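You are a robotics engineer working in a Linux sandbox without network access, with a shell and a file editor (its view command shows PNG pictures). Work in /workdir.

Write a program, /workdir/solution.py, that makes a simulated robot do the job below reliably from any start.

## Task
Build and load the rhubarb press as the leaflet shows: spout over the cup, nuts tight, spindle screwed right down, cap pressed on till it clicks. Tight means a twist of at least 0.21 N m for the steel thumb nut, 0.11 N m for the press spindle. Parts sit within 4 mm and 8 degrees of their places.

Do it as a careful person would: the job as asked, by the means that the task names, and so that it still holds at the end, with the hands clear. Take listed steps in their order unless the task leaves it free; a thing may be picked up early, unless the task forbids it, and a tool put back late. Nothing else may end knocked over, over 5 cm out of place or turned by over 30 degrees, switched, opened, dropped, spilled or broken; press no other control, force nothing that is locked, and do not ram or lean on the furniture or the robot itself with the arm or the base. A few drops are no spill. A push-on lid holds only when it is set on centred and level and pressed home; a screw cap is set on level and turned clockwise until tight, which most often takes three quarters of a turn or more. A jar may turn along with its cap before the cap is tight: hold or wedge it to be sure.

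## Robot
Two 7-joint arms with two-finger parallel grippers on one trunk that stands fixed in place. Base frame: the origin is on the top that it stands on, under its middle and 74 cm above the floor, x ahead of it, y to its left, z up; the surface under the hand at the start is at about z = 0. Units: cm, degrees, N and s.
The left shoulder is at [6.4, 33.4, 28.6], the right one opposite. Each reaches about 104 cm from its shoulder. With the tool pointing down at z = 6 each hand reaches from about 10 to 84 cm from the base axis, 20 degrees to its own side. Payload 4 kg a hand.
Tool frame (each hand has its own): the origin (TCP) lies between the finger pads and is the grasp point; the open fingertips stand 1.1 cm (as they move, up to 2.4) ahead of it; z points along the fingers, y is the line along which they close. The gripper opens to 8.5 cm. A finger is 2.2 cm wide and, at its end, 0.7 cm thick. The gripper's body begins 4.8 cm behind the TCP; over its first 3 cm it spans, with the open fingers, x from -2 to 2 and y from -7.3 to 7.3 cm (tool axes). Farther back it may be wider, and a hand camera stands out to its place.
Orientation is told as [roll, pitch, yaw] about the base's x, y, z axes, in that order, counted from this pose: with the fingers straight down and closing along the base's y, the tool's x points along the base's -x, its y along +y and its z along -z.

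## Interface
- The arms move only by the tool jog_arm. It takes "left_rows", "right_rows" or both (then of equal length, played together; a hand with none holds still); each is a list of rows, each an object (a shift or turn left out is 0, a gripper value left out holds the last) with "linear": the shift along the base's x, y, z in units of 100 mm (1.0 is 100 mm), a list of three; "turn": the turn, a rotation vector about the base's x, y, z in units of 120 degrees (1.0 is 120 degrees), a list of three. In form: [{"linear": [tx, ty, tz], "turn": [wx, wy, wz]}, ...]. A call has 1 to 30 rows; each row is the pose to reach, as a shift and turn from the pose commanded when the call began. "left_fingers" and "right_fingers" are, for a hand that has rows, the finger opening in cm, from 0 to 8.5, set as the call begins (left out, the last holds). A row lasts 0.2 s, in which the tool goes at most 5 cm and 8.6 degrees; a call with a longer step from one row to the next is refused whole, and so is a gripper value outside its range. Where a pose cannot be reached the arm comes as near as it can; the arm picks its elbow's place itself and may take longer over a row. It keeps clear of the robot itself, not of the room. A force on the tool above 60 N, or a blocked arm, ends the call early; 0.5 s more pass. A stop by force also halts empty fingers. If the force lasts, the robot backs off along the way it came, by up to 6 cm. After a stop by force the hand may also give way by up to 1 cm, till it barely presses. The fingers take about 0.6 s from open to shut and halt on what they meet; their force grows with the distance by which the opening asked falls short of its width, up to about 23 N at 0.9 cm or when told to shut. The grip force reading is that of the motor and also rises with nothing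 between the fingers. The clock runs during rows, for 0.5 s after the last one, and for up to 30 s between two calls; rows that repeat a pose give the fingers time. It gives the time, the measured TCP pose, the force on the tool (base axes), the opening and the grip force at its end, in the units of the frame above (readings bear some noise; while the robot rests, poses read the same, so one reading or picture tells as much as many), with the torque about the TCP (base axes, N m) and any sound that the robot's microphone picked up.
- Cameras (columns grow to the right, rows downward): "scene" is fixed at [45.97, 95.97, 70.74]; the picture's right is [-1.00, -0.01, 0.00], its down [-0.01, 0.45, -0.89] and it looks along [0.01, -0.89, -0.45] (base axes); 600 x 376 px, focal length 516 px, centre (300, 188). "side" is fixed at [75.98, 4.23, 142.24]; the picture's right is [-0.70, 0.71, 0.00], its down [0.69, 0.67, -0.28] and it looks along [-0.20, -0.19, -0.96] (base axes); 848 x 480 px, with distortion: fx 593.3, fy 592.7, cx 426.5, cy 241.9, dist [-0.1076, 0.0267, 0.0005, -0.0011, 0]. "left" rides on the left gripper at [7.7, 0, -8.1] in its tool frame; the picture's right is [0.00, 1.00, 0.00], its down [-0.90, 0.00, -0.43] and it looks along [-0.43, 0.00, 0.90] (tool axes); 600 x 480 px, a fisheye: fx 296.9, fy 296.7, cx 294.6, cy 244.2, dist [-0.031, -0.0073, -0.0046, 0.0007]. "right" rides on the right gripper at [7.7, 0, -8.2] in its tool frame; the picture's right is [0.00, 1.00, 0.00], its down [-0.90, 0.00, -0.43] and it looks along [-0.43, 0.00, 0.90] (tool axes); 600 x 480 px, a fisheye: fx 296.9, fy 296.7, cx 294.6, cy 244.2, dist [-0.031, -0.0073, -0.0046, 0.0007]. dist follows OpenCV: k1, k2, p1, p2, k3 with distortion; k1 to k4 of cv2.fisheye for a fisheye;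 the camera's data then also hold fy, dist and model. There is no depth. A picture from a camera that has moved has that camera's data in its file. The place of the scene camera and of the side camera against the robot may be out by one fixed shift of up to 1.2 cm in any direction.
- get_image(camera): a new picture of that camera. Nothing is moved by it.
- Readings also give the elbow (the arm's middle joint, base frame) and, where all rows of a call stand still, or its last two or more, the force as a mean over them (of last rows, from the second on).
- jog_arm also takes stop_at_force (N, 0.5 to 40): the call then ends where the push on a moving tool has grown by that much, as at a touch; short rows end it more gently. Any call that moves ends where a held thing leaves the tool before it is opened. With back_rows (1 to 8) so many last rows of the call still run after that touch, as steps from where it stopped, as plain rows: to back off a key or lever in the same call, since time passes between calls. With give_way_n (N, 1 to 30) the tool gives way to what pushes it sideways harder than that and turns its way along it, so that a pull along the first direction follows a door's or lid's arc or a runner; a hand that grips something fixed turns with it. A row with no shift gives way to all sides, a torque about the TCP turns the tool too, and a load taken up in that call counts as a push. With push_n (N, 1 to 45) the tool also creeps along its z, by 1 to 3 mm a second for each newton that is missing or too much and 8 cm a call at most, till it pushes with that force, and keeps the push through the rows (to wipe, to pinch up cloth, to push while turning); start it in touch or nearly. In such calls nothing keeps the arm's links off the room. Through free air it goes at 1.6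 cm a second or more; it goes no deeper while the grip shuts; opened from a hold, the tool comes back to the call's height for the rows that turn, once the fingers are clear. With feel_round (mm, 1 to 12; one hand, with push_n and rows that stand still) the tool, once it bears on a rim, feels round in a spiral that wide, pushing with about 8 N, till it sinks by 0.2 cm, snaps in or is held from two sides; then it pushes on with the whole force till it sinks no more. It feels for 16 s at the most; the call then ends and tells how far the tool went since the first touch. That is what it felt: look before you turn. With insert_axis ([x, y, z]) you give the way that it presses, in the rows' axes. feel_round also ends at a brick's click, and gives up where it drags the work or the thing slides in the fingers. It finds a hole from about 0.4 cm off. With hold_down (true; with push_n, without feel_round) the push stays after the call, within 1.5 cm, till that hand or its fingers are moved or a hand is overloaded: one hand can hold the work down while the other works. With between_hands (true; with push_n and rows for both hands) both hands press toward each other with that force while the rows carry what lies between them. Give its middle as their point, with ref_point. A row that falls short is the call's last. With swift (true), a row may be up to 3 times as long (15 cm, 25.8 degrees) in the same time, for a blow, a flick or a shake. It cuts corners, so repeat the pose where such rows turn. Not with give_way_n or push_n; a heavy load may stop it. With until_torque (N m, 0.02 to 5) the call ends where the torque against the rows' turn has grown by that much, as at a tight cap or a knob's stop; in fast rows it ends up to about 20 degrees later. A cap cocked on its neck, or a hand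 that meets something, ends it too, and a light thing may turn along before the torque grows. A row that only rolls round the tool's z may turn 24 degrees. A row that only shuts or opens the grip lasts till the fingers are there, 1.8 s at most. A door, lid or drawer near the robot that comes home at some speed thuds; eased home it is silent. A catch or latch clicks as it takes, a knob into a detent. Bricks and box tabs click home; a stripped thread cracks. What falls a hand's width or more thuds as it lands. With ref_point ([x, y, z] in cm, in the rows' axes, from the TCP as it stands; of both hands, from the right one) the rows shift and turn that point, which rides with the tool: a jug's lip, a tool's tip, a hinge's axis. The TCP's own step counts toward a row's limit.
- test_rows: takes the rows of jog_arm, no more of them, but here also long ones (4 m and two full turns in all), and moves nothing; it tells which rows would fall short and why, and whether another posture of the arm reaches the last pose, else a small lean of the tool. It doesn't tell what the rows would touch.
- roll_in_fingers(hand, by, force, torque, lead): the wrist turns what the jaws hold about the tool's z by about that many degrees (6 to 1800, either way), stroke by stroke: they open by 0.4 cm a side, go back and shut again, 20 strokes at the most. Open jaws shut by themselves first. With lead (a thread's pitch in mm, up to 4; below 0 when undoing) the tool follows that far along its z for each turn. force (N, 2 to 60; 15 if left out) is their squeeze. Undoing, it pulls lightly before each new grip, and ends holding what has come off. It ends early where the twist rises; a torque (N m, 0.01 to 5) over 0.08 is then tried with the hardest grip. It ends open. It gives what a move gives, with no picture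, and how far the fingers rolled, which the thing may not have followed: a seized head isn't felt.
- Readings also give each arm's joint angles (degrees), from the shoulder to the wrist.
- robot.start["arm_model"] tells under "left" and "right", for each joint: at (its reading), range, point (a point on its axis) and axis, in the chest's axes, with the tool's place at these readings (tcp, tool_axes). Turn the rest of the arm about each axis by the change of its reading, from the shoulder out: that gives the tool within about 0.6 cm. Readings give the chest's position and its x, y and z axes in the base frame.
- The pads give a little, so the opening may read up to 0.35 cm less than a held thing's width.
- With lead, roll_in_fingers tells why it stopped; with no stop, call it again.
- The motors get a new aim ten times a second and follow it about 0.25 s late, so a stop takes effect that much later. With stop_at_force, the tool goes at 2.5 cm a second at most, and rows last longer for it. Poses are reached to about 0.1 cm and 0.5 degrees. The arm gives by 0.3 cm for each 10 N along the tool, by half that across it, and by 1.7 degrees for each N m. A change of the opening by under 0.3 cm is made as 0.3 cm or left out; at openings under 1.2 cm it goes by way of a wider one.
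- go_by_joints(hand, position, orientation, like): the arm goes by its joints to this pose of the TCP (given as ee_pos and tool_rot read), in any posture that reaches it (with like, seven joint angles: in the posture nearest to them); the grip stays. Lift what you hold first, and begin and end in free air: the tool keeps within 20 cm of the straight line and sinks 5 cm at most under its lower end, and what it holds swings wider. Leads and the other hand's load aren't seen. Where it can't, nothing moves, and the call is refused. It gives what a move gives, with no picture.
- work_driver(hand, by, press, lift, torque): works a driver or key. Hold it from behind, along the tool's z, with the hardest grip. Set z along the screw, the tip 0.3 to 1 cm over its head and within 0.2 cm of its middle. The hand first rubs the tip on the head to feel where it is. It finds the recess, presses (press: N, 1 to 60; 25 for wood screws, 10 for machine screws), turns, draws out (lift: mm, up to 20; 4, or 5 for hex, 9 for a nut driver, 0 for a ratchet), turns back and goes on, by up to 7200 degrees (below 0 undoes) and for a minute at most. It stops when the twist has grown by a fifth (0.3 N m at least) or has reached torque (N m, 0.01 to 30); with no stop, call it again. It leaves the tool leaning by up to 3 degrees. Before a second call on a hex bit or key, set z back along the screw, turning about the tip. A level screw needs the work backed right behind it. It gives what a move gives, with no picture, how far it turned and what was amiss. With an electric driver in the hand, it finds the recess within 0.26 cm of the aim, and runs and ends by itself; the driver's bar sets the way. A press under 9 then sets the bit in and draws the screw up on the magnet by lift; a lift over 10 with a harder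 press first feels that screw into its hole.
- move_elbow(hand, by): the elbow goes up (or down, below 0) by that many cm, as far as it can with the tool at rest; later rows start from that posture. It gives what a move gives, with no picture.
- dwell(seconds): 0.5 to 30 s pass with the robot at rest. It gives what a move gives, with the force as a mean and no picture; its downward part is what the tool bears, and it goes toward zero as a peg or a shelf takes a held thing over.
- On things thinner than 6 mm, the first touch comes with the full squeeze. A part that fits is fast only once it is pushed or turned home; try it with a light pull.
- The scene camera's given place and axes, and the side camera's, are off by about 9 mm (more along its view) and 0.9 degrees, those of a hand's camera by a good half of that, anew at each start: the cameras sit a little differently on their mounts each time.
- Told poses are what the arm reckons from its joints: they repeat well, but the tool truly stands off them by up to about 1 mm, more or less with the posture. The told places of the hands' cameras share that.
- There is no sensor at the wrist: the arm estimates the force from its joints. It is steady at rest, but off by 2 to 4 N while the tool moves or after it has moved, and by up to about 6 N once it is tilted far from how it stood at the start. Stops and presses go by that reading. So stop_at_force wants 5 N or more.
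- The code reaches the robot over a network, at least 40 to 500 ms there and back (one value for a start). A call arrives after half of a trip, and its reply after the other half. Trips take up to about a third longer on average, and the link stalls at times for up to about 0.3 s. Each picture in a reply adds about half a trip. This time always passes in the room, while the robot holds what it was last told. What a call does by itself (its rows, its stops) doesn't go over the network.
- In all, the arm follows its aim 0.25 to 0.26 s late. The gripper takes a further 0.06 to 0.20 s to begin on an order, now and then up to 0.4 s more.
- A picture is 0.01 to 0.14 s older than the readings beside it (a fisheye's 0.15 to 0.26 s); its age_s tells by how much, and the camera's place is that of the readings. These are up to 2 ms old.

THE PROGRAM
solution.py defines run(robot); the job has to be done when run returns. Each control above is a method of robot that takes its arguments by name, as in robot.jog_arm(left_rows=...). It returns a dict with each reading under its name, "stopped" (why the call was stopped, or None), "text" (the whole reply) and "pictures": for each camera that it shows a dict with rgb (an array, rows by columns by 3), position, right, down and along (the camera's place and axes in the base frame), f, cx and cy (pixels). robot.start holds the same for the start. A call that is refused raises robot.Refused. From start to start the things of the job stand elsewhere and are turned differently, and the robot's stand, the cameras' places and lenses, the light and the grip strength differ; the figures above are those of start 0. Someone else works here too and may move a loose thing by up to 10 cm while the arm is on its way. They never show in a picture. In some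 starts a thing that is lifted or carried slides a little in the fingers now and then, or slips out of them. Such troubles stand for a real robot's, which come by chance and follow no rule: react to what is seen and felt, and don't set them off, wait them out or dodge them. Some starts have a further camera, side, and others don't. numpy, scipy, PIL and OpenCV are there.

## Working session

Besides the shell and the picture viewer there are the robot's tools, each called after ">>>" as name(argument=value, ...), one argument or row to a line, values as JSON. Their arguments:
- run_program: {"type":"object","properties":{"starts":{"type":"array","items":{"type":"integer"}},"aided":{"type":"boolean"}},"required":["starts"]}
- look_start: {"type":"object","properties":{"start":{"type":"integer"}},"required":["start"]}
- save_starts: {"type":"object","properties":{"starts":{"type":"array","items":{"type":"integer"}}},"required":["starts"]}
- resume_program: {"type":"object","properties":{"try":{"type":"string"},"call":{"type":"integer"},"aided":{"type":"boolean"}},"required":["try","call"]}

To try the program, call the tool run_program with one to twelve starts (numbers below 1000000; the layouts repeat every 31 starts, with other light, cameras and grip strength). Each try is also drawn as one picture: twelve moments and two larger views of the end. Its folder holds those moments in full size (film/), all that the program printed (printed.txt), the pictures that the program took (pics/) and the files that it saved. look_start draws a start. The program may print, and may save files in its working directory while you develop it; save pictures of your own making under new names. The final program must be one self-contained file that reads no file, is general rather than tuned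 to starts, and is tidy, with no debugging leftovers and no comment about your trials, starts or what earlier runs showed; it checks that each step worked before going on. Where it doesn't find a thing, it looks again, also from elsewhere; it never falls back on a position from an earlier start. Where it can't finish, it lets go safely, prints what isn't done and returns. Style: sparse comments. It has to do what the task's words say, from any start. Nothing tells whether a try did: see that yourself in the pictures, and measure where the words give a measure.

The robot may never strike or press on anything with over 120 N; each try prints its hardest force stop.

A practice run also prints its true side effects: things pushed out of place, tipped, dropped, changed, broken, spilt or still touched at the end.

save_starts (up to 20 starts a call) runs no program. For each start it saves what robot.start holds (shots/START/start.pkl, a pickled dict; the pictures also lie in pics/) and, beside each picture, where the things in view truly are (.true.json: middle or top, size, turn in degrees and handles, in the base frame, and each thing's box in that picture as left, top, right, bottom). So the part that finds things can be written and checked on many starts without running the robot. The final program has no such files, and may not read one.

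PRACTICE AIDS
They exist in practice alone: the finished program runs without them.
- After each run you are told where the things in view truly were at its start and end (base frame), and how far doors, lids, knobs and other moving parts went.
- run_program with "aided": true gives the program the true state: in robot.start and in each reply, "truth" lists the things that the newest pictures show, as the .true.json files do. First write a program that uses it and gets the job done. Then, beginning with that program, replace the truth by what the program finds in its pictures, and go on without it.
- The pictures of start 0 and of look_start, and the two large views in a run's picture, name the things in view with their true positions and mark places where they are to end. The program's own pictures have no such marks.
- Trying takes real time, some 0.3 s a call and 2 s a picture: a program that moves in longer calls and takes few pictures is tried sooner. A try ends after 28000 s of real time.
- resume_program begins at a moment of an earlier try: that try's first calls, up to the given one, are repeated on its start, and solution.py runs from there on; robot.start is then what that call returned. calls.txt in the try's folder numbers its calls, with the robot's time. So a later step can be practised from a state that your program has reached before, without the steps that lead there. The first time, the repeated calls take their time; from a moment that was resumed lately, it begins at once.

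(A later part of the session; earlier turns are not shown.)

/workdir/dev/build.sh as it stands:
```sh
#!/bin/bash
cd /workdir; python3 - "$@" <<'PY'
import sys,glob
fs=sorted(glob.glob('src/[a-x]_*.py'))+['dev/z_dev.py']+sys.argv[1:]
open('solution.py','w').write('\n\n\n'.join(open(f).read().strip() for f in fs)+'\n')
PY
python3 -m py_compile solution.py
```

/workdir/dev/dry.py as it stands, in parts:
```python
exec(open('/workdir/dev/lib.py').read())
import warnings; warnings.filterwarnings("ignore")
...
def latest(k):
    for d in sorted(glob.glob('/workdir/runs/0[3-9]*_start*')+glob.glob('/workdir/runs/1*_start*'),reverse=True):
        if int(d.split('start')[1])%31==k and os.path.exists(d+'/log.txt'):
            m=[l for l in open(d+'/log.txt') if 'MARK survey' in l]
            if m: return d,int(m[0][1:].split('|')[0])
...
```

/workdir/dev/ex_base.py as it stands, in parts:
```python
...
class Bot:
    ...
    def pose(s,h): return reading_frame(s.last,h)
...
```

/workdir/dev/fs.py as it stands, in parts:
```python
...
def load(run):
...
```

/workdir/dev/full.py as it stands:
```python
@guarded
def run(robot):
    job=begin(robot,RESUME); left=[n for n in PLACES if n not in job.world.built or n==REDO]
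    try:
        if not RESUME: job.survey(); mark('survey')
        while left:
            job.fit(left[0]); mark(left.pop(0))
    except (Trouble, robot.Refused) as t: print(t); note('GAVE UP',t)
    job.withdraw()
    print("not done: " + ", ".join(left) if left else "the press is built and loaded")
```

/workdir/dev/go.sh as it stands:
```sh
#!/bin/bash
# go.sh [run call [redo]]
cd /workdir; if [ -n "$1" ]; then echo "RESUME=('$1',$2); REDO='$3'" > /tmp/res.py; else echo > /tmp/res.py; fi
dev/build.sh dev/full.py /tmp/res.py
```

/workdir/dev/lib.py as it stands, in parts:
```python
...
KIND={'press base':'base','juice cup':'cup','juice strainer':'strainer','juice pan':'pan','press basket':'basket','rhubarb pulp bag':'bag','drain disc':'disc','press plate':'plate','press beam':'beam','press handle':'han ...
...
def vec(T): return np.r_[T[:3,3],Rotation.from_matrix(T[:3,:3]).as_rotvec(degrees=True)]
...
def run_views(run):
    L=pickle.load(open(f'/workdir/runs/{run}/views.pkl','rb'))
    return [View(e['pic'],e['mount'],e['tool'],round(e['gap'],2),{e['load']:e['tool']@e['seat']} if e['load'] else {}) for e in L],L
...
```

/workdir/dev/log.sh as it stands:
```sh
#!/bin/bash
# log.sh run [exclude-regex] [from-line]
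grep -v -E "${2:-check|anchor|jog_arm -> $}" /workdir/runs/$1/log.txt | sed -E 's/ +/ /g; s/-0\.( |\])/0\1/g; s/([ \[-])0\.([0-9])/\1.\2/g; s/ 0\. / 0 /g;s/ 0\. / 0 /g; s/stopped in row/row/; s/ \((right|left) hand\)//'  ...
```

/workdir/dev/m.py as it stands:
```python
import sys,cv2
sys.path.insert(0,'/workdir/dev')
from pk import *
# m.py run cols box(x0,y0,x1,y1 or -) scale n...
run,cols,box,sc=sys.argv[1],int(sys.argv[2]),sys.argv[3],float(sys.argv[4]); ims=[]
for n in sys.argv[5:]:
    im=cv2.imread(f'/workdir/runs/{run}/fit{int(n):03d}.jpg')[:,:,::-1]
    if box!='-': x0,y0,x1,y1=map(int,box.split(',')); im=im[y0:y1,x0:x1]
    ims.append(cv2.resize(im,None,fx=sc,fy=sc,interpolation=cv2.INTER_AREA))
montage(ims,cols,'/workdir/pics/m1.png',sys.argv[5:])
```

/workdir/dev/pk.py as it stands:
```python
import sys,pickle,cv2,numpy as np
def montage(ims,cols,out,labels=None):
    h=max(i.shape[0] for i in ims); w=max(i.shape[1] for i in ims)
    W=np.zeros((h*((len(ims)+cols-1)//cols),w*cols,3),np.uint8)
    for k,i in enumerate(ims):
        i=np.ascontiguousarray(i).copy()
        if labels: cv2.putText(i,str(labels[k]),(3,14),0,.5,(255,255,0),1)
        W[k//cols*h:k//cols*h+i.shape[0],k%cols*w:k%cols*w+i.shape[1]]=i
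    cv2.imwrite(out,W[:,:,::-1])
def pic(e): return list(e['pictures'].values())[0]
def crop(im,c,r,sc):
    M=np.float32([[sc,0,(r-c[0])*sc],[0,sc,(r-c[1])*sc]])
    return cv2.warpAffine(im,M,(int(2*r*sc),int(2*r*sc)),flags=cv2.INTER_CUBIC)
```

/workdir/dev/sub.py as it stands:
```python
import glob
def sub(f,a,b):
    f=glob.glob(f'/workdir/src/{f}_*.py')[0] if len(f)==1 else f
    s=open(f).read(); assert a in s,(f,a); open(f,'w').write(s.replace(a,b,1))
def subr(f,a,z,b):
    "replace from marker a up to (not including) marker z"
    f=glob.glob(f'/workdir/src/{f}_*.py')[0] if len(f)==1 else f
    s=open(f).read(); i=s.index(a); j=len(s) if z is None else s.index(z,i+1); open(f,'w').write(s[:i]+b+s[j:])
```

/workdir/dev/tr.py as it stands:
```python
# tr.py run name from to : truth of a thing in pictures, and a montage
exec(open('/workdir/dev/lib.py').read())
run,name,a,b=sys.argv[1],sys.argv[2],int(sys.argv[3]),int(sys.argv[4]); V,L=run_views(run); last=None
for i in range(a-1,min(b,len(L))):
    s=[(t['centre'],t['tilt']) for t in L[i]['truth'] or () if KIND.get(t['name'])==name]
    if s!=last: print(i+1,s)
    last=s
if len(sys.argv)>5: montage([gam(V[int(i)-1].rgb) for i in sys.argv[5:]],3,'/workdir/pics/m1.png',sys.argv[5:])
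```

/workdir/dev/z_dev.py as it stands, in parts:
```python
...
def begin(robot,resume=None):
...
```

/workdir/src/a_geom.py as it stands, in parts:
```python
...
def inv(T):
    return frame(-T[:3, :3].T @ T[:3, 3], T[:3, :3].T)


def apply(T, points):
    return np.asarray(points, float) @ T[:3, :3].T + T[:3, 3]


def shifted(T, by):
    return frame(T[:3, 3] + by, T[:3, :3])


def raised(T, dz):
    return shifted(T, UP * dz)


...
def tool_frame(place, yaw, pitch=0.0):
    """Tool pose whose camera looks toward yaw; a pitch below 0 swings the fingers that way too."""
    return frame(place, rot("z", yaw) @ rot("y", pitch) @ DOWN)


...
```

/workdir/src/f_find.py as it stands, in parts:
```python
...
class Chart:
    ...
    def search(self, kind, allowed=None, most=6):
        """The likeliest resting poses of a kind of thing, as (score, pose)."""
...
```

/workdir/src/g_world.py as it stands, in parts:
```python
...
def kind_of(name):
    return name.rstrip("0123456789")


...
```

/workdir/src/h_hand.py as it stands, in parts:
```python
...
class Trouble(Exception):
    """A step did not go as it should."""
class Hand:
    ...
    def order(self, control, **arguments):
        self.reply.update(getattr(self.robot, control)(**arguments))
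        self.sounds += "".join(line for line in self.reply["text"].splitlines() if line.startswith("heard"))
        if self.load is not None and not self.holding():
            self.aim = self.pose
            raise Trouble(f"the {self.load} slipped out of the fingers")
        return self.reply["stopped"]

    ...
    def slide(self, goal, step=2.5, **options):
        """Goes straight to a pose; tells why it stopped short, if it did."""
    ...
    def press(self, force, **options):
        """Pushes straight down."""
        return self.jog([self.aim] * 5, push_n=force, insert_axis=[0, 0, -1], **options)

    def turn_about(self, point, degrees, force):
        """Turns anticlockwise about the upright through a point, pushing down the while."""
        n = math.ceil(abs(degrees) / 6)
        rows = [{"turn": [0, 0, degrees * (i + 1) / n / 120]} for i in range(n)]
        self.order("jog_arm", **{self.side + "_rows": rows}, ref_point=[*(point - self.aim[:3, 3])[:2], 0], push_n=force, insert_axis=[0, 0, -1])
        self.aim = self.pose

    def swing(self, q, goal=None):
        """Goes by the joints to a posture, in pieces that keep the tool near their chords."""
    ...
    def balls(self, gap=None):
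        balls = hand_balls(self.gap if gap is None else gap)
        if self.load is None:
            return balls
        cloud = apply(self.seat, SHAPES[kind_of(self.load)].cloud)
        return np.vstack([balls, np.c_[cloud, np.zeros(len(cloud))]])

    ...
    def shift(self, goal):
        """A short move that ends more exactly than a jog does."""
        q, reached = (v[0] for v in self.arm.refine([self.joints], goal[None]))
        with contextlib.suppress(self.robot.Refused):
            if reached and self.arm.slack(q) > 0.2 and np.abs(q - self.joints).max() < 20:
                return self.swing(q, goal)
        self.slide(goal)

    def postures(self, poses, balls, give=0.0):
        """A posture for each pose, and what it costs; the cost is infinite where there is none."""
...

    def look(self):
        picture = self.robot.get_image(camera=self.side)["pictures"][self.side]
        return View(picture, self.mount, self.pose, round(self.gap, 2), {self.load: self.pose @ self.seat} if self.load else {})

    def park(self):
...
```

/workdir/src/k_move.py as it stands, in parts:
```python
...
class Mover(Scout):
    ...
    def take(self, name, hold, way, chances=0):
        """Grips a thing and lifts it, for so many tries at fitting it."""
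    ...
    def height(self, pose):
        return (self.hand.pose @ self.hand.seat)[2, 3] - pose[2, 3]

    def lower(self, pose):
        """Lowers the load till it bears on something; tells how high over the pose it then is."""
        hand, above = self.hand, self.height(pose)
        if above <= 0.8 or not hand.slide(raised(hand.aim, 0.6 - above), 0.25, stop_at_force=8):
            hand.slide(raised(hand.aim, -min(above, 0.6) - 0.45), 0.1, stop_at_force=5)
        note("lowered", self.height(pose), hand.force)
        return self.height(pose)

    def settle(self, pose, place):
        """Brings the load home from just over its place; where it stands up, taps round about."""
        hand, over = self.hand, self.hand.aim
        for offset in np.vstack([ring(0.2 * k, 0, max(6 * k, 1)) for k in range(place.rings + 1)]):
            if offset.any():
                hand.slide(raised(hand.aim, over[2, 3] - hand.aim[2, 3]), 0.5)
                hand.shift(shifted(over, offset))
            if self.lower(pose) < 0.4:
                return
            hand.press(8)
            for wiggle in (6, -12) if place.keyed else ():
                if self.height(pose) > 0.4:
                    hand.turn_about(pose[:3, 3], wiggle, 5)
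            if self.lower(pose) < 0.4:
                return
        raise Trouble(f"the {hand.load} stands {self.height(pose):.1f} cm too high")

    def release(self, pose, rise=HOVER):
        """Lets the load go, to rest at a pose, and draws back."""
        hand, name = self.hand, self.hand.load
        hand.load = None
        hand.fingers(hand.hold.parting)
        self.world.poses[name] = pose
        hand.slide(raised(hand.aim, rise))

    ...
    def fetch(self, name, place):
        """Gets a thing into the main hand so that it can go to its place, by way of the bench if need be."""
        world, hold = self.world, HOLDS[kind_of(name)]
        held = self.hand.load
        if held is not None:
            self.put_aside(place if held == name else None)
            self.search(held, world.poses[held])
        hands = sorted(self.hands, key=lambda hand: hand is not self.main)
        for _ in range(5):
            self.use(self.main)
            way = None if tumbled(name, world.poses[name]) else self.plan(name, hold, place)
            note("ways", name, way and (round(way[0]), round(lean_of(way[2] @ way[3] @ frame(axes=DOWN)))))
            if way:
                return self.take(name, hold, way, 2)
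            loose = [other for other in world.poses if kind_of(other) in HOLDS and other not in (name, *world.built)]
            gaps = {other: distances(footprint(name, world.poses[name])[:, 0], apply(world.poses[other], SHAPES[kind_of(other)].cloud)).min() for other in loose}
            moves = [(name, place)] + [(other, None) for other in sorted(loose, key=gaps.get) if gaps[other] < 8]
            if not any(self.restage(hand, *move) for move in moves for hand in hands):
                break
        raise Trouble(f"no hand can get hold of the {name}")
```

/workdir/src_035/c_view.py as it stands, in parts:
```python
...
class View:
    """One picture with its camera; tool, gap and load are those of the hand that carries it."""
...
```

```bash
cd /workdir; cat > /tmp/t.py <<'E'
exec(open('/workdir/dev/lib.py').read())
import os,re
seen=set()
for d in sorted(glob.glob('/workdir/runs/0[2-9]*')):
    if not os.path.exists(d+'/views.pkl') or not os.path.exists(d+'/log.txt'): continue
    lines=open(d+'/log.txt').read().splitlines()
    ls=[(k,l) for k,l in enumerate(lines) if 'TROUBLE' in l and 'slipped' in l]
    if not ls: continue
    L=pickle.load(open(d+'/views.pkl','rb'))
    for k,l in ls:
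        try: i=int(l.split('|p')[1].split(']')[0])
        except: continue
        n=re.search(r'the (\w+) slipped',l).group(1); kind=kind_of(n)
        def tr(e): return [t for t in e['truth'] or () if KIND.get(t['name'])==kind]
        before=tr(L[i-1]); after=next((tr(e) for e in L[i:i+6] if len(tr(e))>=len(before)),[]) if i<len(L) else []
        bs=[tuple(t['centre']) for t in before]
        a=[t for t in after if min([np.linalg.norm(np.subtract(t['centre'],b)) for b in bs]+[9])>.15] or after
        B=L[i-1]['poses']['base']; ctl=[x.split()[1] for x in lines[k-2:k] if 'left the tool' in x]
        p0=(L[i-1]['tool']@L[i-1]['seat'])[:3,3] if L[i-1]['load'] else None
        print(os.path.basename(d),n,ctl,'from z',p0 is not None and round(p0[2]),[(f"moved {np.linalg.norm((t['centre']-p0)[:2]):.0f}" if p0 is not None else '',f"base {np.linalg.norm(apply(inv(B),t['centre'])[:2]):.0f}",t['centre'][2],t['tilt']) for t in a[:1]])
    del L
E
python3 /tmp/t.py
```

```text
034_start56 pan ['go_by_joints'] from z 0 [('moved 0', 'base 23', 1.1, 0)]
034_start56 beam ['jog_arm'] from z 0 [('moved 0', 'base 36', 0.9, 0)]
034_start56 beam ['jog_arm'] from z 0 [('moved 0', 'base 36', 0.9, 0)]
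034_start58 nut1 ['jog_arm'] from z 0 [('moved 1', 'base 12', 0.8, 0)]
035_start35 nut2 ['go_by_joints'] from z 0 [('moved 4', 'base 20', 0.8, 180)]
035_start35 nut2 ['jog_arm'] from z 0 [('moved 2', 'base 20', 0.8, 180)]
035_start58 strainer ['jog_arm'] from z 7 [('moved 1', 'base 40', 18.1, 42)]
048_start66 beam ['jog_arm'] from z 0 [('moved 0', 'base 43', 0.9, 0)]
048_start66 nut1 ['go_by_joints'] from z 0 [('moved 2', 'base 19', 0.8, 0)]
048_start70 plate ['jog_arm'] from z 0 [('moved 0', 'base 27', 1.4, 0)]
048_start70 nut1 ['go_by_joints'] from z 0 [('moved 6', 'base 21', 0.8, 180)]
048_start70 nut1 ['go_by_joints'] from z 0 [('moved 6', 'base 53', 0.8, 180)]
048_start70 nut1 ['go_by_joints'] from z 2 [('moved 0', 'base 53', 0.8, 180)]
048_start70 nut1 ['go_by_joints'] from z 2 [('moved 5', 'base 53', 0.8, 0)]
048_start74 nut1 ['jog_arm'] from z 0 [('moved 1', 'base 18', 0.8, 0)]
048_start74 nut2 ['go_by_joints'] from z 0 [('moved 5', 'base 32', 0.8, 180)]
048_start74 nut2 ['go_by_joints'] from z 0 [('moved 13', 'base 19', 0.8, 0)]
049_start65 pan [] from z 0 [('moved 1', 'base 26', 1.1, 0)]
049_start68 disc ['jog_arm'] from z 20 [('moved 0', 'base 0', 8.3, 0)]
049_start68 cap ['go_by_joints'] from z 0 [('moved 37', 'base 14', -73.1, 179)]
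049_start86 pan ['go_by_joints'] from z 0 [('moved 1', 'base 21', 1.1, 0)]
049_start86 nut2 ['jog_arm'] from z 0 [('moved 1', 'base 35', 0.8, 0)]
050_start75 pan ['jog_arm'] from z 0 [('moved 1', 'base 26', 1.1, 0)]
050_start75 bag2 ['go_by_joints'] from z 0 [('moved 13', 'base 19', 0.9, 0)]
050_start75 bag2 ['go_by_joints'] from z 0 [('moved 6', 'base 13', 0.9, 0)]
050_start75 cap ['go_by_joints'] from z 0 [('moved 45', 'base 26', 1.1, 87)]
051_start78 plate ['jog_arm'] from z 0 [('moved 0', 'base 14', 1.4, 0)]
051_start78 nut1 ['go_by_joints'] from z 0 [('moved 5', 'base 27', 0.8, 180)]
051_start78 nut1 ['go_by_joints'] from z 1 [('moved 17', 'base 52', 0.8, 0)]
051_start79 beam ['jog_arm'] from z 0 [('moved 0', 'base 40', 0.9, 0)]
051_start80 spindle ['jog_arm'] from z 19 [('moved 19', 'base 19', 1.4, 77)]
```

```bash
cd /workdir; dev/log.sh 051_start83 'check|anchor|jog_arm -> $' | awk '/MARK nut2/{f=1} f{print} /MARK spindle/{exit}' | cut -c1-130;  python3 dev/tr.py 051_start83 spindle 60 130; dev/log.sh 051_start82 'anchor|jog_arm -> $' | awk '/MARK disc/{f=1} f{print} /gripped bag2/{exit}' | cut -c1-130;  dev/log.sh 051_start83 | grep 'inspect basket'
```

```text
[369|p83] MARK nut2 715 s
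[369|p83] ways spindle None
[369|p83] stage right spindle 6.80 [ 51.27 -24.46] 26.76 11.40
[376|p84] gripped spindle .97 [.5 1.9 1. ]
[377|p85]#81 seat spindle .46 [-.05 -.03 0 0 0 -.12]
[380|p86]#82 load spindle .43 -.03 .43 False
[382|p86] jog_arm -> row 11: force
[382|p86] lowered .04 [.2 0 1.7]
[384|p86] ways spindle (14, 35)
[390|p87] gripped spindle 2.97 [ .4 -.5 .5]
[391|p88]#83 seat spindle .58 [-.16 .01 -.01 -.01 .01 .03]
[391|p88] inland spindle 14.53 18.40
[396|p89]#84 load spindle .49 -.46 .50 False
[399|p90]#86 load spindle .23 .08 .41 [-.2 .08 -.06 .26 -4.1 -.01]
[401|p90] jog_arm -> row 5: force
[401|p90] lowered 3.41 [-.3 1.5 3.1]
[403|p90] jog_arm -> row 4: force
[403|p90] lowered 3.38 [-.8 2.8 1.5]
[406|p90] jog_arm -> row 5: force
[406|p90] lowered 3.38 [-.2 1. .8]
[408|p90] jog_arm -> row 3: force
[408|p90] lowered 3.37 [0. .7 2.6]
[411|p90] jog_arm -> row 5: force
[411|p90] lowered 3.40 [1.4 1.6 3.1]
[413|p90] jog_arm -> row 3: force
[413|p90] lowered 3.31 [ .8 3.2 -.6]
[417|p90] jog_arm -> row 6: force
[417|p90] lowered .37 [-1.3 -1.3 .7]
[418|p91]#87 load spindle .25 -.11 .53 [ .43 -.04 -.09 -.06 15.23 .04]
[418|p91] TROUBLE spindle the spindle has turned in the fingers
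[422|p92]#88 load spindle .37 .18 .51 [-.18 .01 .3 -.27 2.41 .01]
[425|p93]#90 load spindle .57 .63 .57 False
[427|p93] jog_arm -> row 9: force
[427|p93] lowered 2.38 [-.2 1.2 2.1]
[429|p93] jog_arm -> row 6: force
[429|p93] lowered 2.11 [-.5 1.3 .1]
[432|p93] jog_arm -> row 12: force
[432|p93] lowered 2.01 [.3 2.3 1.2]
[435|p93] lowered -.49 [3. .8 5.7]
[436|p94]#91 load spindle .28 -.30 .42 [-.32 -.04 -.23 -.09 -.37 0 ]
[444|p95] roll_in_fingers -> fingers rolled: 260.0 | strokes: 2 | stopped: the grip shut on nothing
[444|p95] TROUBLE spindle the fingers find no spindle to turn
[452|p98]#93 measure spindle .20 [ .15 .1 15.62] 89.56
[452|p98] TROUBLE spindle the spindle is not on the press
[455|p99]#95 inspect spindle .26 1 [ .29 -.93] 1.52
[457|p100] search spindle 1 False
[461|p102] search spindle 3 False
[467|p105] search spindle 6 [ -.1 -27.39]
[475|p108]#96 rests spindle .55 {77.4: 4, 94: 95} -1 [ 48.12 -63.28 1.84]
[475|p108] ways spindle (46, 34)
[483|p109] gripped spindle 2.97 [-.2 .5 1.8]
[484|p110]#97 seat spindle .54 [ .08 .02 -.02 0 0 .44]
[489|p111]#98 load spindle .52 -.04 .49 False
[492|p112]#100 load spindle .49 .07 .49 False
[495|p112] jog_arm -> row 8: force
[495|p112] lowered .17 [2.1 1.4 0 ]
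[496|p113]#101 load spindle .59 -.08 .54 False
[507|p114] roll_in_fingers -> fingers rolled: 720.0 | strokes: 6
[507|p114] rolled 720.00 .65 .13 -51.00
[509|p114] roll_in_fingers -> fingers rolled: 720.0 | strokes: 6
[509|p114] rolled 720.00 .30 .15 -51.70
[511|p114] roll_in_fingers -> fingers rolled: 693.0 | strokes: 7 | stopped: the twist at the wrist rose to the torque asked for
[511|p114] rolled 693.00 the twist at the wrist rose to the torque asked for .00 .05 -50.30
[513|p114] roll_in_fingers -> fingers rolled: 2.0 | strokes: 2 | stopped: the twist at the wrist rose to the torque asked for
[513|p114] rolled 2.00 the twist at the wrist rose to the torque asked for .00 .08 -56.00
[522|p117]#103 measure spindle .65 [ .02 .02 13.5 ] 21.03
[522|p117] MARK spindle 1099 s
60 [([39.1, -12.2, 1.4], 77)]
85 [([39.1, -12.3, 1.4], 79)]
86 [([50.3, -20.9, 8.4], 79)]
87 [([50.5, -20.8, 1.4], 77)]
89 [([49.0, -39.5, 25.6], 0)]
90 [([48.8, -39.9, 22.0], 0)]
91 [([49.2, -39.4, 18.5], 6)]
92 [([48.6, -39.3, 24.9], 18)]
93 [([48.7, -39.4, 22.3], 20)]
94 [([48.9, -39.4, 18.9], 77)]
95 [([48.8, -39.4, 18.9], 78)]
96 [([49.1, -67.0, 1.5], 94)]
111 [([49.1, -39.6, 25.1], 3)]
112 [([49.1, -39.6, 22.1], 3)]
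113 [([49.0, -39.5, 18.4], 0)]
115 [([49.0, -39.5, 17.4], 0)]
[165|p43] MARK disc 276 s
[165|p43] ways bag2 (6, 0)
[168|p44] check bag2 .04 [ .24 -.37]
[168|p44] check plate .76 [.01 .02]
[168|p44] search bag2 1 [-5.39 -1.53]
[168|p44] TROUBLE bag2 not where they were: bag2
[169|p44] ways bag2 (2, 0)
[172|p45] check bag2 .11 [-.08 -.13]
[172|p45] check plate .73 [ .01 0 ]
[172|p45] search bag2 1 [-3.46 -.75]
[172|p45] TROUBLE bag2 not where they were: bag2
[173|p45] ways bag2 (28, 10)
[176|p46] check bag2 .71 [-.04 0 ]
[176|p46] check plate .83 [-.01 .03]
[179|p46] gripped bag2 5.40 [-.9 2.1 1.9]
[113|p29]#24 inspect basket .81 .97 [.14 .12] -.72
```

```bash
cd /workdir; python3 dev/m.py 051_start83 4 380,380,820,820 1 83 84 86 87 88 90 91 100
```

```text
(no output)
```

View /workdir/pics/m1.png

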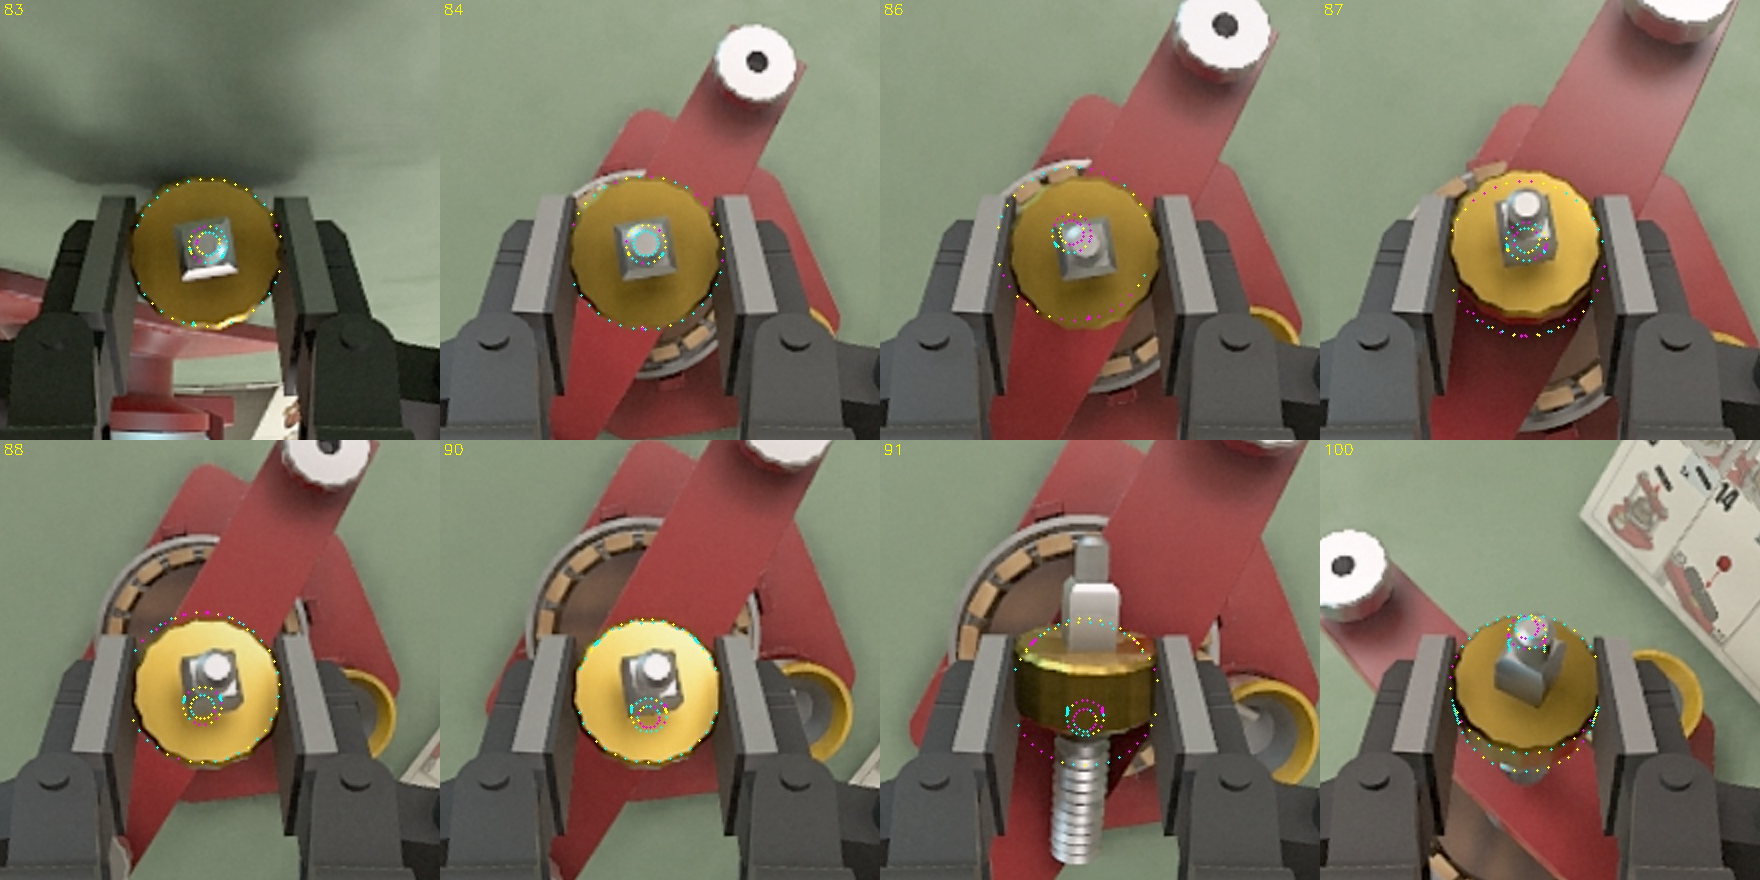

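```bash
cd /workdir; cat > /tmp/t.py <<'E'
exec(open('/workdir/dev/lib.py').read())
import os
for d in sorted(glob.glob('/workdir/runs/05[01]*')):
    V,L=run_views(os.path.basename(d)); C=[inv(v.tool)@v.told for v in V]; m=np.median([c[:3,3] for c in C],0)
    err=np.array([np.linalg.norm(c[:3,3]-m) for c in C]); print(os.path.basename(d),np.round(np.percentile(err,[50,90,100]),3),[(i+1,round(e,2)) for i,e in enumerate(err) if e>.06][:12])
print(L[0]['pic'].keys())
for i in (88,89,90): print(vec(L[i]['seat']), vec(L[i]['tool']), L[i]['pic'].get('age_s'))
E
python3 /tmp/t.py; sed -n 395,402p runs/051_start83/calls.txt | cut -c1-250; cat src/c_view.py | sed -n 1,50p
```

```text
050_start71 [0.04 0.06 0.14] [(4, np.float64(0.06)), (9, np.float64(0.07)), (26, np.float64(0.07)), (29, np.float64(0.08)), (35, np.float64(0.14)), (39, np.float64(0.06)), (51, np.float64(0.06)), (57, np.float64(0.07)), (74, np.float64(0.08)), (77, np.float64(0.06)), (79, np.float64(0.06))]
050_start72 [0.05 0.09 0.2 ] [(7, np.float64(0.06)), (11, np.float64(0.1)), (14, np.float64(0.07)), (16, np.float64(0.17)), (19, np.float64(0.09)), (21, np.float64(0.1)), (24, np.float64(0.08)), (25, np.float64(0.08)), (26, np.float64(0.07)), (28, np.float64(0.07)), (29, np.float64(0.08)), (33, np.float64(0.07))]
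050_start73 [0.04 0.06 0.14] [(9, np.float64(0.07)), (11, np.float64(0.08)), (14, np.float64(0.09)), (22, np.float64(0.06)), (25, np.float64(0.06)), (41, np.float64(0.14)), (43, np.float64(0.07)), (56, np.float64(0.07)), (72, np.float64(0.07)), (82, np.float64(0.07)), (84, np.float64(0.09)), (96, np.float64(0.06))]
050_start75 [0.05 0.07 0.22] [(3, np.float64(0.07)), (4, np.float64(0.1)), (9, np.float64(0.1)), (10, np.float64(0.07)), (11, np.float64(0.09)), (18, np.float64(0.1)), (19, np.float64(0.07)), (21, np.float64(0.07)), (25, np.float64(0.06)), (26, np.float64(0.22)), (33, np.float64(0.07)), (34, np.float64(0.1))]
050_start76 [0.07 0.09 0.22] [(3, np.float64(0.08)), (4, np.float64(0.07)), (7, np.float64(0.08)), (8, np.float64(0.06)), (11, np.float64(0.1)), (12, np.float64(0.09)), (14, np.float64(0.09)), (15, np.float64(0.07)), (16, np.float64(0.08)), (17, np.float64(0.06)), (24, np.float64(0.07)), (25, np.float64(0.08))]
050_start77 [0.04 0.08 0.12] [(1, np.float64(0.06)), (4, np.float64(0.07)), (14, np.float64(0.07)), (17, np.float64(0.09)), (20, np.float64(0.09)), (22, np.float64(0.07)), (23, np.float64(0.07)), (26, np.float64(0.08)), (27, np.float64(0.07)), (31, np.float64(0.07)), (38, np.float64(0.07)), (39, np.float64(0.1))]
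051_start78 [0.05 0.07 0.11] [(1, np.float64(0.08)), (7, np.float64(0.11)), (9, np.float64(0.1)), (12, np.float64(0.07)), (22, np.float64(0.1)), (24, np.float64(0.06)), (27, np.float64(0.08)), (28, np.float64(0.06)), (29, np.float64(0.07)), (30, np.float64(0.11)), (32, np.float64(0.1)), (37, np.float64(0.07))]
051_start79 [0.03 0.06 0.08] [(8, np.float64(0.06)), (26, np.float64(0.08)), (62, np.float64(0.07)), (77, np.float64(0.06))]
051_start80 [0.05 0.08 0.12] [(1, np.float64(0.09)), (3, np.float64(0.12)), (4, np.float64(0.08)), (8, np.float64(0.07)), (12, np.float64(0.06)), (15, np.float64(0.08)), (21, np.float64(0.07)), (26, np.float64(0.06)), (27, np.float64(0.08)), (28, np.float64(0.07)), (29, np.float64(0.07)), (30, np.float64(0.06))]
051_start81 [0.04 0.06 0.09] [(3, np.float64(0.08)), (18, np.float64(0.06)), (23, np.float64(0.09)), (36, np.float64(0.07)), (56, np.float64(0.09)), (57, np.float64(0.07)), (76, np.float64(0.08)), (86, np.float64(0.06)), (89, np.float64(0.08)), (90, np.float64(0.07)), (111, np.float64(0.07))]
051_start82 [0.05 0.09 0.15] [(3, np.float64(0.09)), (8, np.float64(0.07)), (11, np.float64(0.15)), (13, np.float64(0.1)), (14, np.float64(0.06)), (18, np.float64(0.06)), (24, np.float64(0.08)), (28, np.float64(0.07)), (29, np.float64(0.12)), (33, np.float64(0.07)), (34, np.float64(0.06)), (43, np.float64(0.08))]
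051_start83 [0.05 0.09 0.29] [(1, np.float64(0.12)), (7, np.float64(0.08)), (9, np.float64(0.07)), (11, np.float64(0.07)), (13, np.float64(0.06)), (15, np.float64(0.07)), (18, np.float64(0.08)), (19, np.float64(0.15)), (20, np.float64(0.09)), (22, np.float64(0.08)), (25, np.float64(0.08)), (27, np.float64(0.15))]
dict_keys(['position', 'right', 'down', 'along', 'f', 'cx', 'cy', 'fy', 'dist', 'model', 'age_s', 'rgb'])
[  -3.34   -0.03    5.16 -167.84    0.11  -64.58] [ 48.01 -39.42  27.6  165.51  -9.6   63.53] 0.227
[  -3.02   -0.06    4.82 -167.86    0.11  -64.52] [ 47.95 -39.52  24.13 165.08 -10.52  63.  ] 0.237
[  -3.35   -0.      4.43 -165.23   -0.03  -70.39] [ 48.07 -39.27  20.4  161.76  -9.78  69.59] 0.227
395 1118.0 s go_by_joints
396 1118.3 s get_image
397 1120.0 s go_by_joints
398 1124.3 s jog_arm
399 1124.7 s get_image
400 1126.5 s jog_arm
401 1128.4 s jog_arm
402 1130.2 s jog_arm
# ---------------------------------------------------------------- pictures

TONES = {
    "bench": ((-0.1, 0.04), (-0.12, 0.07), (-9, 9)),
    "thing": ((0.11, 9), (-9, 9), (-9, 9)),
    "red": ((0.8, 9), (-0.1, 0.45), (-9, -0.2)),
    "pink": ((0.4, 1.1), (0.15, 0.5), (-0.6, 0.6)),
    "brass": ((0.2, 0.7), (-9, -0.35), (-1.2, 9)),
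    "grey": ((0.11, 0.26), (0.09, 0.4), (-0.6, 9)),
    "pale": ((0.11, 0.26), (0.09, 0.3), (0.15, 9)),
    "black": ((0.11, 0.3), (0.09, 0.4), (-9, -0.55)),
    "walnut": ((0.28, 0.65), (-0.15, 0.2), (-1.6, -0.3)),
    "pine": ((0.22, 0.5), (-0.35, 0.05), (-0.4, 0.7)),
}


def likeness(tones, name):
    low, high = np.float32(TONES[name]).T
    off = np.maximum(np.maximum(low - tones, tones - high), 0) / np.float32([0.06 + 0.25 * max(low[0], 0), 0.1, 0.4])
    return np.maximum(1 - off @ np.ones(3, np.float32), 0)


class View:
    """One picture with its camera; tool, gap and load are those of the hand that carries it."""

    def __init__(self, picture, mount=np.eye(4), tool=None, gap=None, load=()):
        self.rgb = np.ascontiguousarray(picture["rgb"][..., :3], np.float32)
        axes = Rotation.from_matrix(np.c_[picture["right"], picture["down"], picture["along"]]).as_matrix()
        self.told = frame(picture["position"], axes)
        self.pose = self.told @ mount
        self.f = np.array([picture["f"], picture.get("fy", picture["f"])])
        self.centre = np.array([picture["cx"], picture["cy"]]) - 0.5
        self.dist = np.array(picture.get("dist", np.zeros(5)))
        self.fisheye = picture.get("model") == "fisheye"
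        self.tool, self.gap, self.load = tool, gap, dict(load)
        self.size = np.array(self.rgb.shape[1::-1])
        self.level = float(np.median(np.linalg.norm(self.rgb[60:-120:8, 120:-120:8], axis=2)))
        self.light = (self.rgb / self.level) ** 2

    def lens(self, c):
        """Pixels of points given in the camera's frame; far outside the picture where not seen."""
        r, k = np.hypot(c[..., 0], c[..., 1]) + 1e-9, self.dist
        angle = np.arctan2(r, c[..., 2])
        if self.fisheye:
            s = angle ** 2
            xy = c[..., :2] * (angle * (1 + s * (k[0] + s * (k[1] + s * (k[2] + s * k[3])))) / r)[..., None]
        else:
            xy = c[..., :2] / np.maximum(c[..., 2:], 1e-6)
            s = (xy ** 2).sum(-1, keepdims=True)
            xy = xy * (1 + s * (k[0] + s * k[1]))
```

```bash
cd /workdir; cat > dev/settle.py <<'E'
@guarded
def run(robot):
    job=begin(robot); h=job.hands[1]; job.hand=h
    def probe(tag):
        ps=[h.pose[:3,3]]; ts=[h.reply['clock']]
        for k in range(4):
            r=robot.get_image(camera=h.side)
            ps.append((View(r['pictures'][h.side]).told@inv(h.camera))[:3,3]); ts.append(r.get('clock',0))
        print(tag,np.round(10*np.linalg.norm(np.array(ps)-ps[-1],axis=1),2),np.round(np.array(ts)-ts[0],2),'aim err',np.round(10*(ps[-1]-h.aim[:3,3]),1))
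        return r
    for p,yaw,pitch in (((50,-40,30),0,0),((80,-50,25),30,30),((40,-20,28),120,10)):
        T=tool_frame(p,yaw,pitch); q,c=h.postures(T[None],h.balls()); h.swing(q[0],T); r=probe('swing')
        h.slide(raised(h.aim,-3.5),stop_at_force=10); probe('slide')
        h.shift(shifted(h.aim,[.2,.1,0])); probe('shift')
        h.slide(raised(h.aim,7)); probe('up')
    print([k for k in r if 'left' not in k])
E
dev/build.sh dev/settle.py
```

```text
(no output)
```

>>> run_program(
  starts=[83],
  aided=true,
)

```text
start 83: the program ran to its end; ended at 20 s after 22 calls; force stops 0; side effects: none; picture: runs/052_start83/film.png
truly, at the start (base frame, cm): press base middle [46.9, -42.2, 9.2], turned -36.0 degrees; juice cup middle [51.4, -16.1, 1.8], turned 139.0 degrees; juice strainer middle [45.1, -21.0, 1.3], turned 137.0 degrees; juice pan middle [74.8, -42.4, 1.1], turned 137.0 degrees; press basket middle [85.9, -49.4, 2.9], turned -131.0 degrees; rhubarb pulp bag middle [58.6, -29.9, 0.9], turned 92.0 degrees; drain disc middle [65.0, -73.0, 0.5], turned -166.0 degrees; rhubarb pulp bag middle [75.0, -58.3, 0.9], turned 141.0 degrees; press plate middle [58.9, -55.6, 1.4], turned 177.0 degrees; press beam middle [25.1, -17.8, 0.9], turned -137.0 degrees; press handle middle [28.6, -27.5, 0.7], turned -37.0 degrees; steel thumb nut middle [53.3, -23.6, 0.8], turned 149.0 degrees; steel thumb nut middle [40.1, -28.4, 0.8], turned 126.0 degrees; press spindle middle [39.1, -12.2, 1.4], turned -27.0 degrees; spindle cap middle [28.4, -4.1, 0.9], turned 26.0 degrees; rhubarb press leaflet middle [26.9, -54.4, 13.3], turned 135.0 degrees
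truly, at the end (base frame, cm): press base middle [46.9, -42.2, 9.2], turned -36.0 degrees; juice cup middle [51.4, -16.1, 1.8], turned 139.0 degrees; juice strainer middle [45.1, -21.0, 1.3], turned 137.0 degrees; juice pan middle [74.8, -42.4, 1.1], turned 137.0 degrees; press basket middle [85.9, -49.4, 2.9], turned -131.0 degrees; rhubarb pulp bag middle [58.6, -29.9, 0.9], turned 92.0 degrees; drain disc middle [65.0, -73.0, 0.5], turned -166.0 degrees; rhubarb pulp bag middle [75.0, -58.3, 0.9], turned 141.0 degrees; press plate middle [58.9, -55.6, 1.4], turned 177.0 degrees; press beam middle [25.1, -17.8, 0.9], turned -137.0 degrees; press handle middle [28.6, -27.5, 0.7], turned -37.0 degrees; steel thumb nut middle [53.3, -23.6, 0.8], turned 149.0 degrees; steel thumb nut middle [40.1, -28.4, 0.8], turned 126.0 degrees; press spindle middle [39.1, -12.2, 1.4], turned -27.0 degrees; spindle cap middle [28.4, -4.1, 0.9], turned 26.0 degrees; spindle holder middle [37.5, -16.3, 2.3], turned 135.0 degrees
swing [0.42 0.11 0.01 0.1  0.  ] [ 0.  -2.7 -2.7 -2.7 -2.7] aim err [0.4 0.2 0. ]
slide [0.6  0.1  0.01 0.01 0.  ] [ 0.  -7.2 -7.2 -7.2 -7.2] aim err [0.2 0.5 0.3]
shift [0.43 0.09 0.01 0.01 0.  ] [  0.  -10.4 -10.4 -10.4 -10.4] aim err [0.4 0.4 0.2]
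up [0.93 0.16 0.12 0.11 0.  ] [  0. -14. -14. -14. -14.] aim err [-0.3  0.3 -0.1]
EXC Refused('it found no way there; nothing moved') _answer:53 < call:67 < call:2167 < order:1070 < swing:1128 < run:2211
```

```bash
cd /workdir; python3 - <<'E'
import glob,re,collections
H=collections.defaultdict(list)
for d in sorted(glob.glob('runs/04[4-9]*')+glob.glob('runs/05[01]*')):
    try: ls=open(d+'/log.txt').read().splitlines()
    except: continue
    cur=None
    for l in ls:
        m=re.search(r'gripped (\w+)',l)
        if m: cur=m.group(1).rstrip('12')
        m=re.search(r'lowered (\S+)',l)
        if m and float(m.group(1))<.4: H[cur].append((float(m.group(1)),d[5:]))
for k,v in H.items(): v.sort(); print(k,len(v),[x if x[0]<-.25 else x[0] for x in v[:5]],[x[0] for x in v[-4:]])
E
```

```text
bag 3 [-0.0, 0.02, 0.06] [-0.0, 0.02, 0.06]
disc 1 [0.04] [0.04]
cup 29 [0.01, 0.02, 0.02, 0.04, 0.04] [0.11, 0.11, 0.12, 0.19]
strainer 28 [0.01, 0.02, 0.03, 0.03, 0.04] [0.13, 0.14, 0.15, 0.15]
pan 27 [-0.13, -0.12, -0.11, -0.08, -0.07] [0.1, 0.1, 0.13, 0.32]
basket 28 [-0.05, -0.05, -0.03, 0.01, 0.01] [0.25, 0.26, 0.3, 0.3]
plate 29 [-0.13, -0.12, -0.1, -0.1, -0.09] [-0.01, -0.01, -0.0, 0.01]
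beam 28 [-0.1, -0.09, -0.08, -0.08, -0.08] [0.02, 0.02, 0.03, 0.04]
nut 93 [(-0.54, '047_start38'), (-0.49, '046_start57'), (-0.49, '046_start57'), (-0.49, '047_start38'), (-0.48, '047_start38')] [0.35, 0.35, 0.36, 0.37]
spindle 37 [(-0.49, '051_start83'), -0.23, -0.22, -0.2, -0.16] [0.17, 0.25, 0.33, 0.37]
handle 28 [-0.14, -0.07, -0.04, -0.04, -0.03] [0.1, 0.11, 0.11, 0.2]
cap 25 [-0.16, -0.15, -0.12, -0.09, -0.08] [0.12, 0.12, 0.12, 0.38]
```

```bash
cd /workdir; cat > /tmp/e.py <<'E'
import sys; sys.path.insert(0,'dev')
from sub import *
sub('h','''    def look(self):
''','''    def look(self):
        """A picture, taken once the arm has come to rest."""
        self.order("dwell", seconds=0.5)
''')
subr('k','''            if self.lower(pose) < 0.4:
                return
            hand.press(8)''','''    def release''','''            if self.lower(pose) < 0.4:
                break
            hand.press(8)
            for wiggle in (6, -12) if place.keyed else ():
                if self.height(pose) > 0.4:
                    hand.turn_about(pose[:3, 3], wiggle, 5)
            if self.lower(pose) < 0.4:
                break
        if not -0.35 < self.height(pose) < 0.4:
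            raise Trouble(f"the {hand.load} ends {self.height(pose):+.1f} cm off its height")

''')
sub('k','return self.take(name, hold, way, 2)','return self.take(name, hold, way, 1 if name == "spindle" else 2)')
E
python3 /tmp/e.py; dev/go.sh; grep -n "look()" src/*.py | cut -c1-140
```

```text
src/j_eye.py:29:                return [hand.look()]
src/j_eye.py:46:                    views.append(hand.look())
src/k_move.py:76:        self.review(name, hand.look())
src/k_move.py:88:        self.see_load(hand.look(), resting=True)
src/k_move.py:179:            self.see_load(hand.look())
src/k_move.py:184:            view = hand.look()
src/k_move.py:246:            if hand.load == "spindle" and not (self.see_load(hand.look()) and lean_of(hand.pose @ hand.seat) < 12):
src/k_move.py:299:            self.calibrate(self.look_round(world.poses["base"][:3, 3], 3) or [hand.look()])
src/l_job.py:46:        tool = self.see_base(hand.look()) @ relative
src/l_job.py:57:        return self.seen_from_above(name, hand.look())
src/l_job.py:158:                views.append(hand.look())
```

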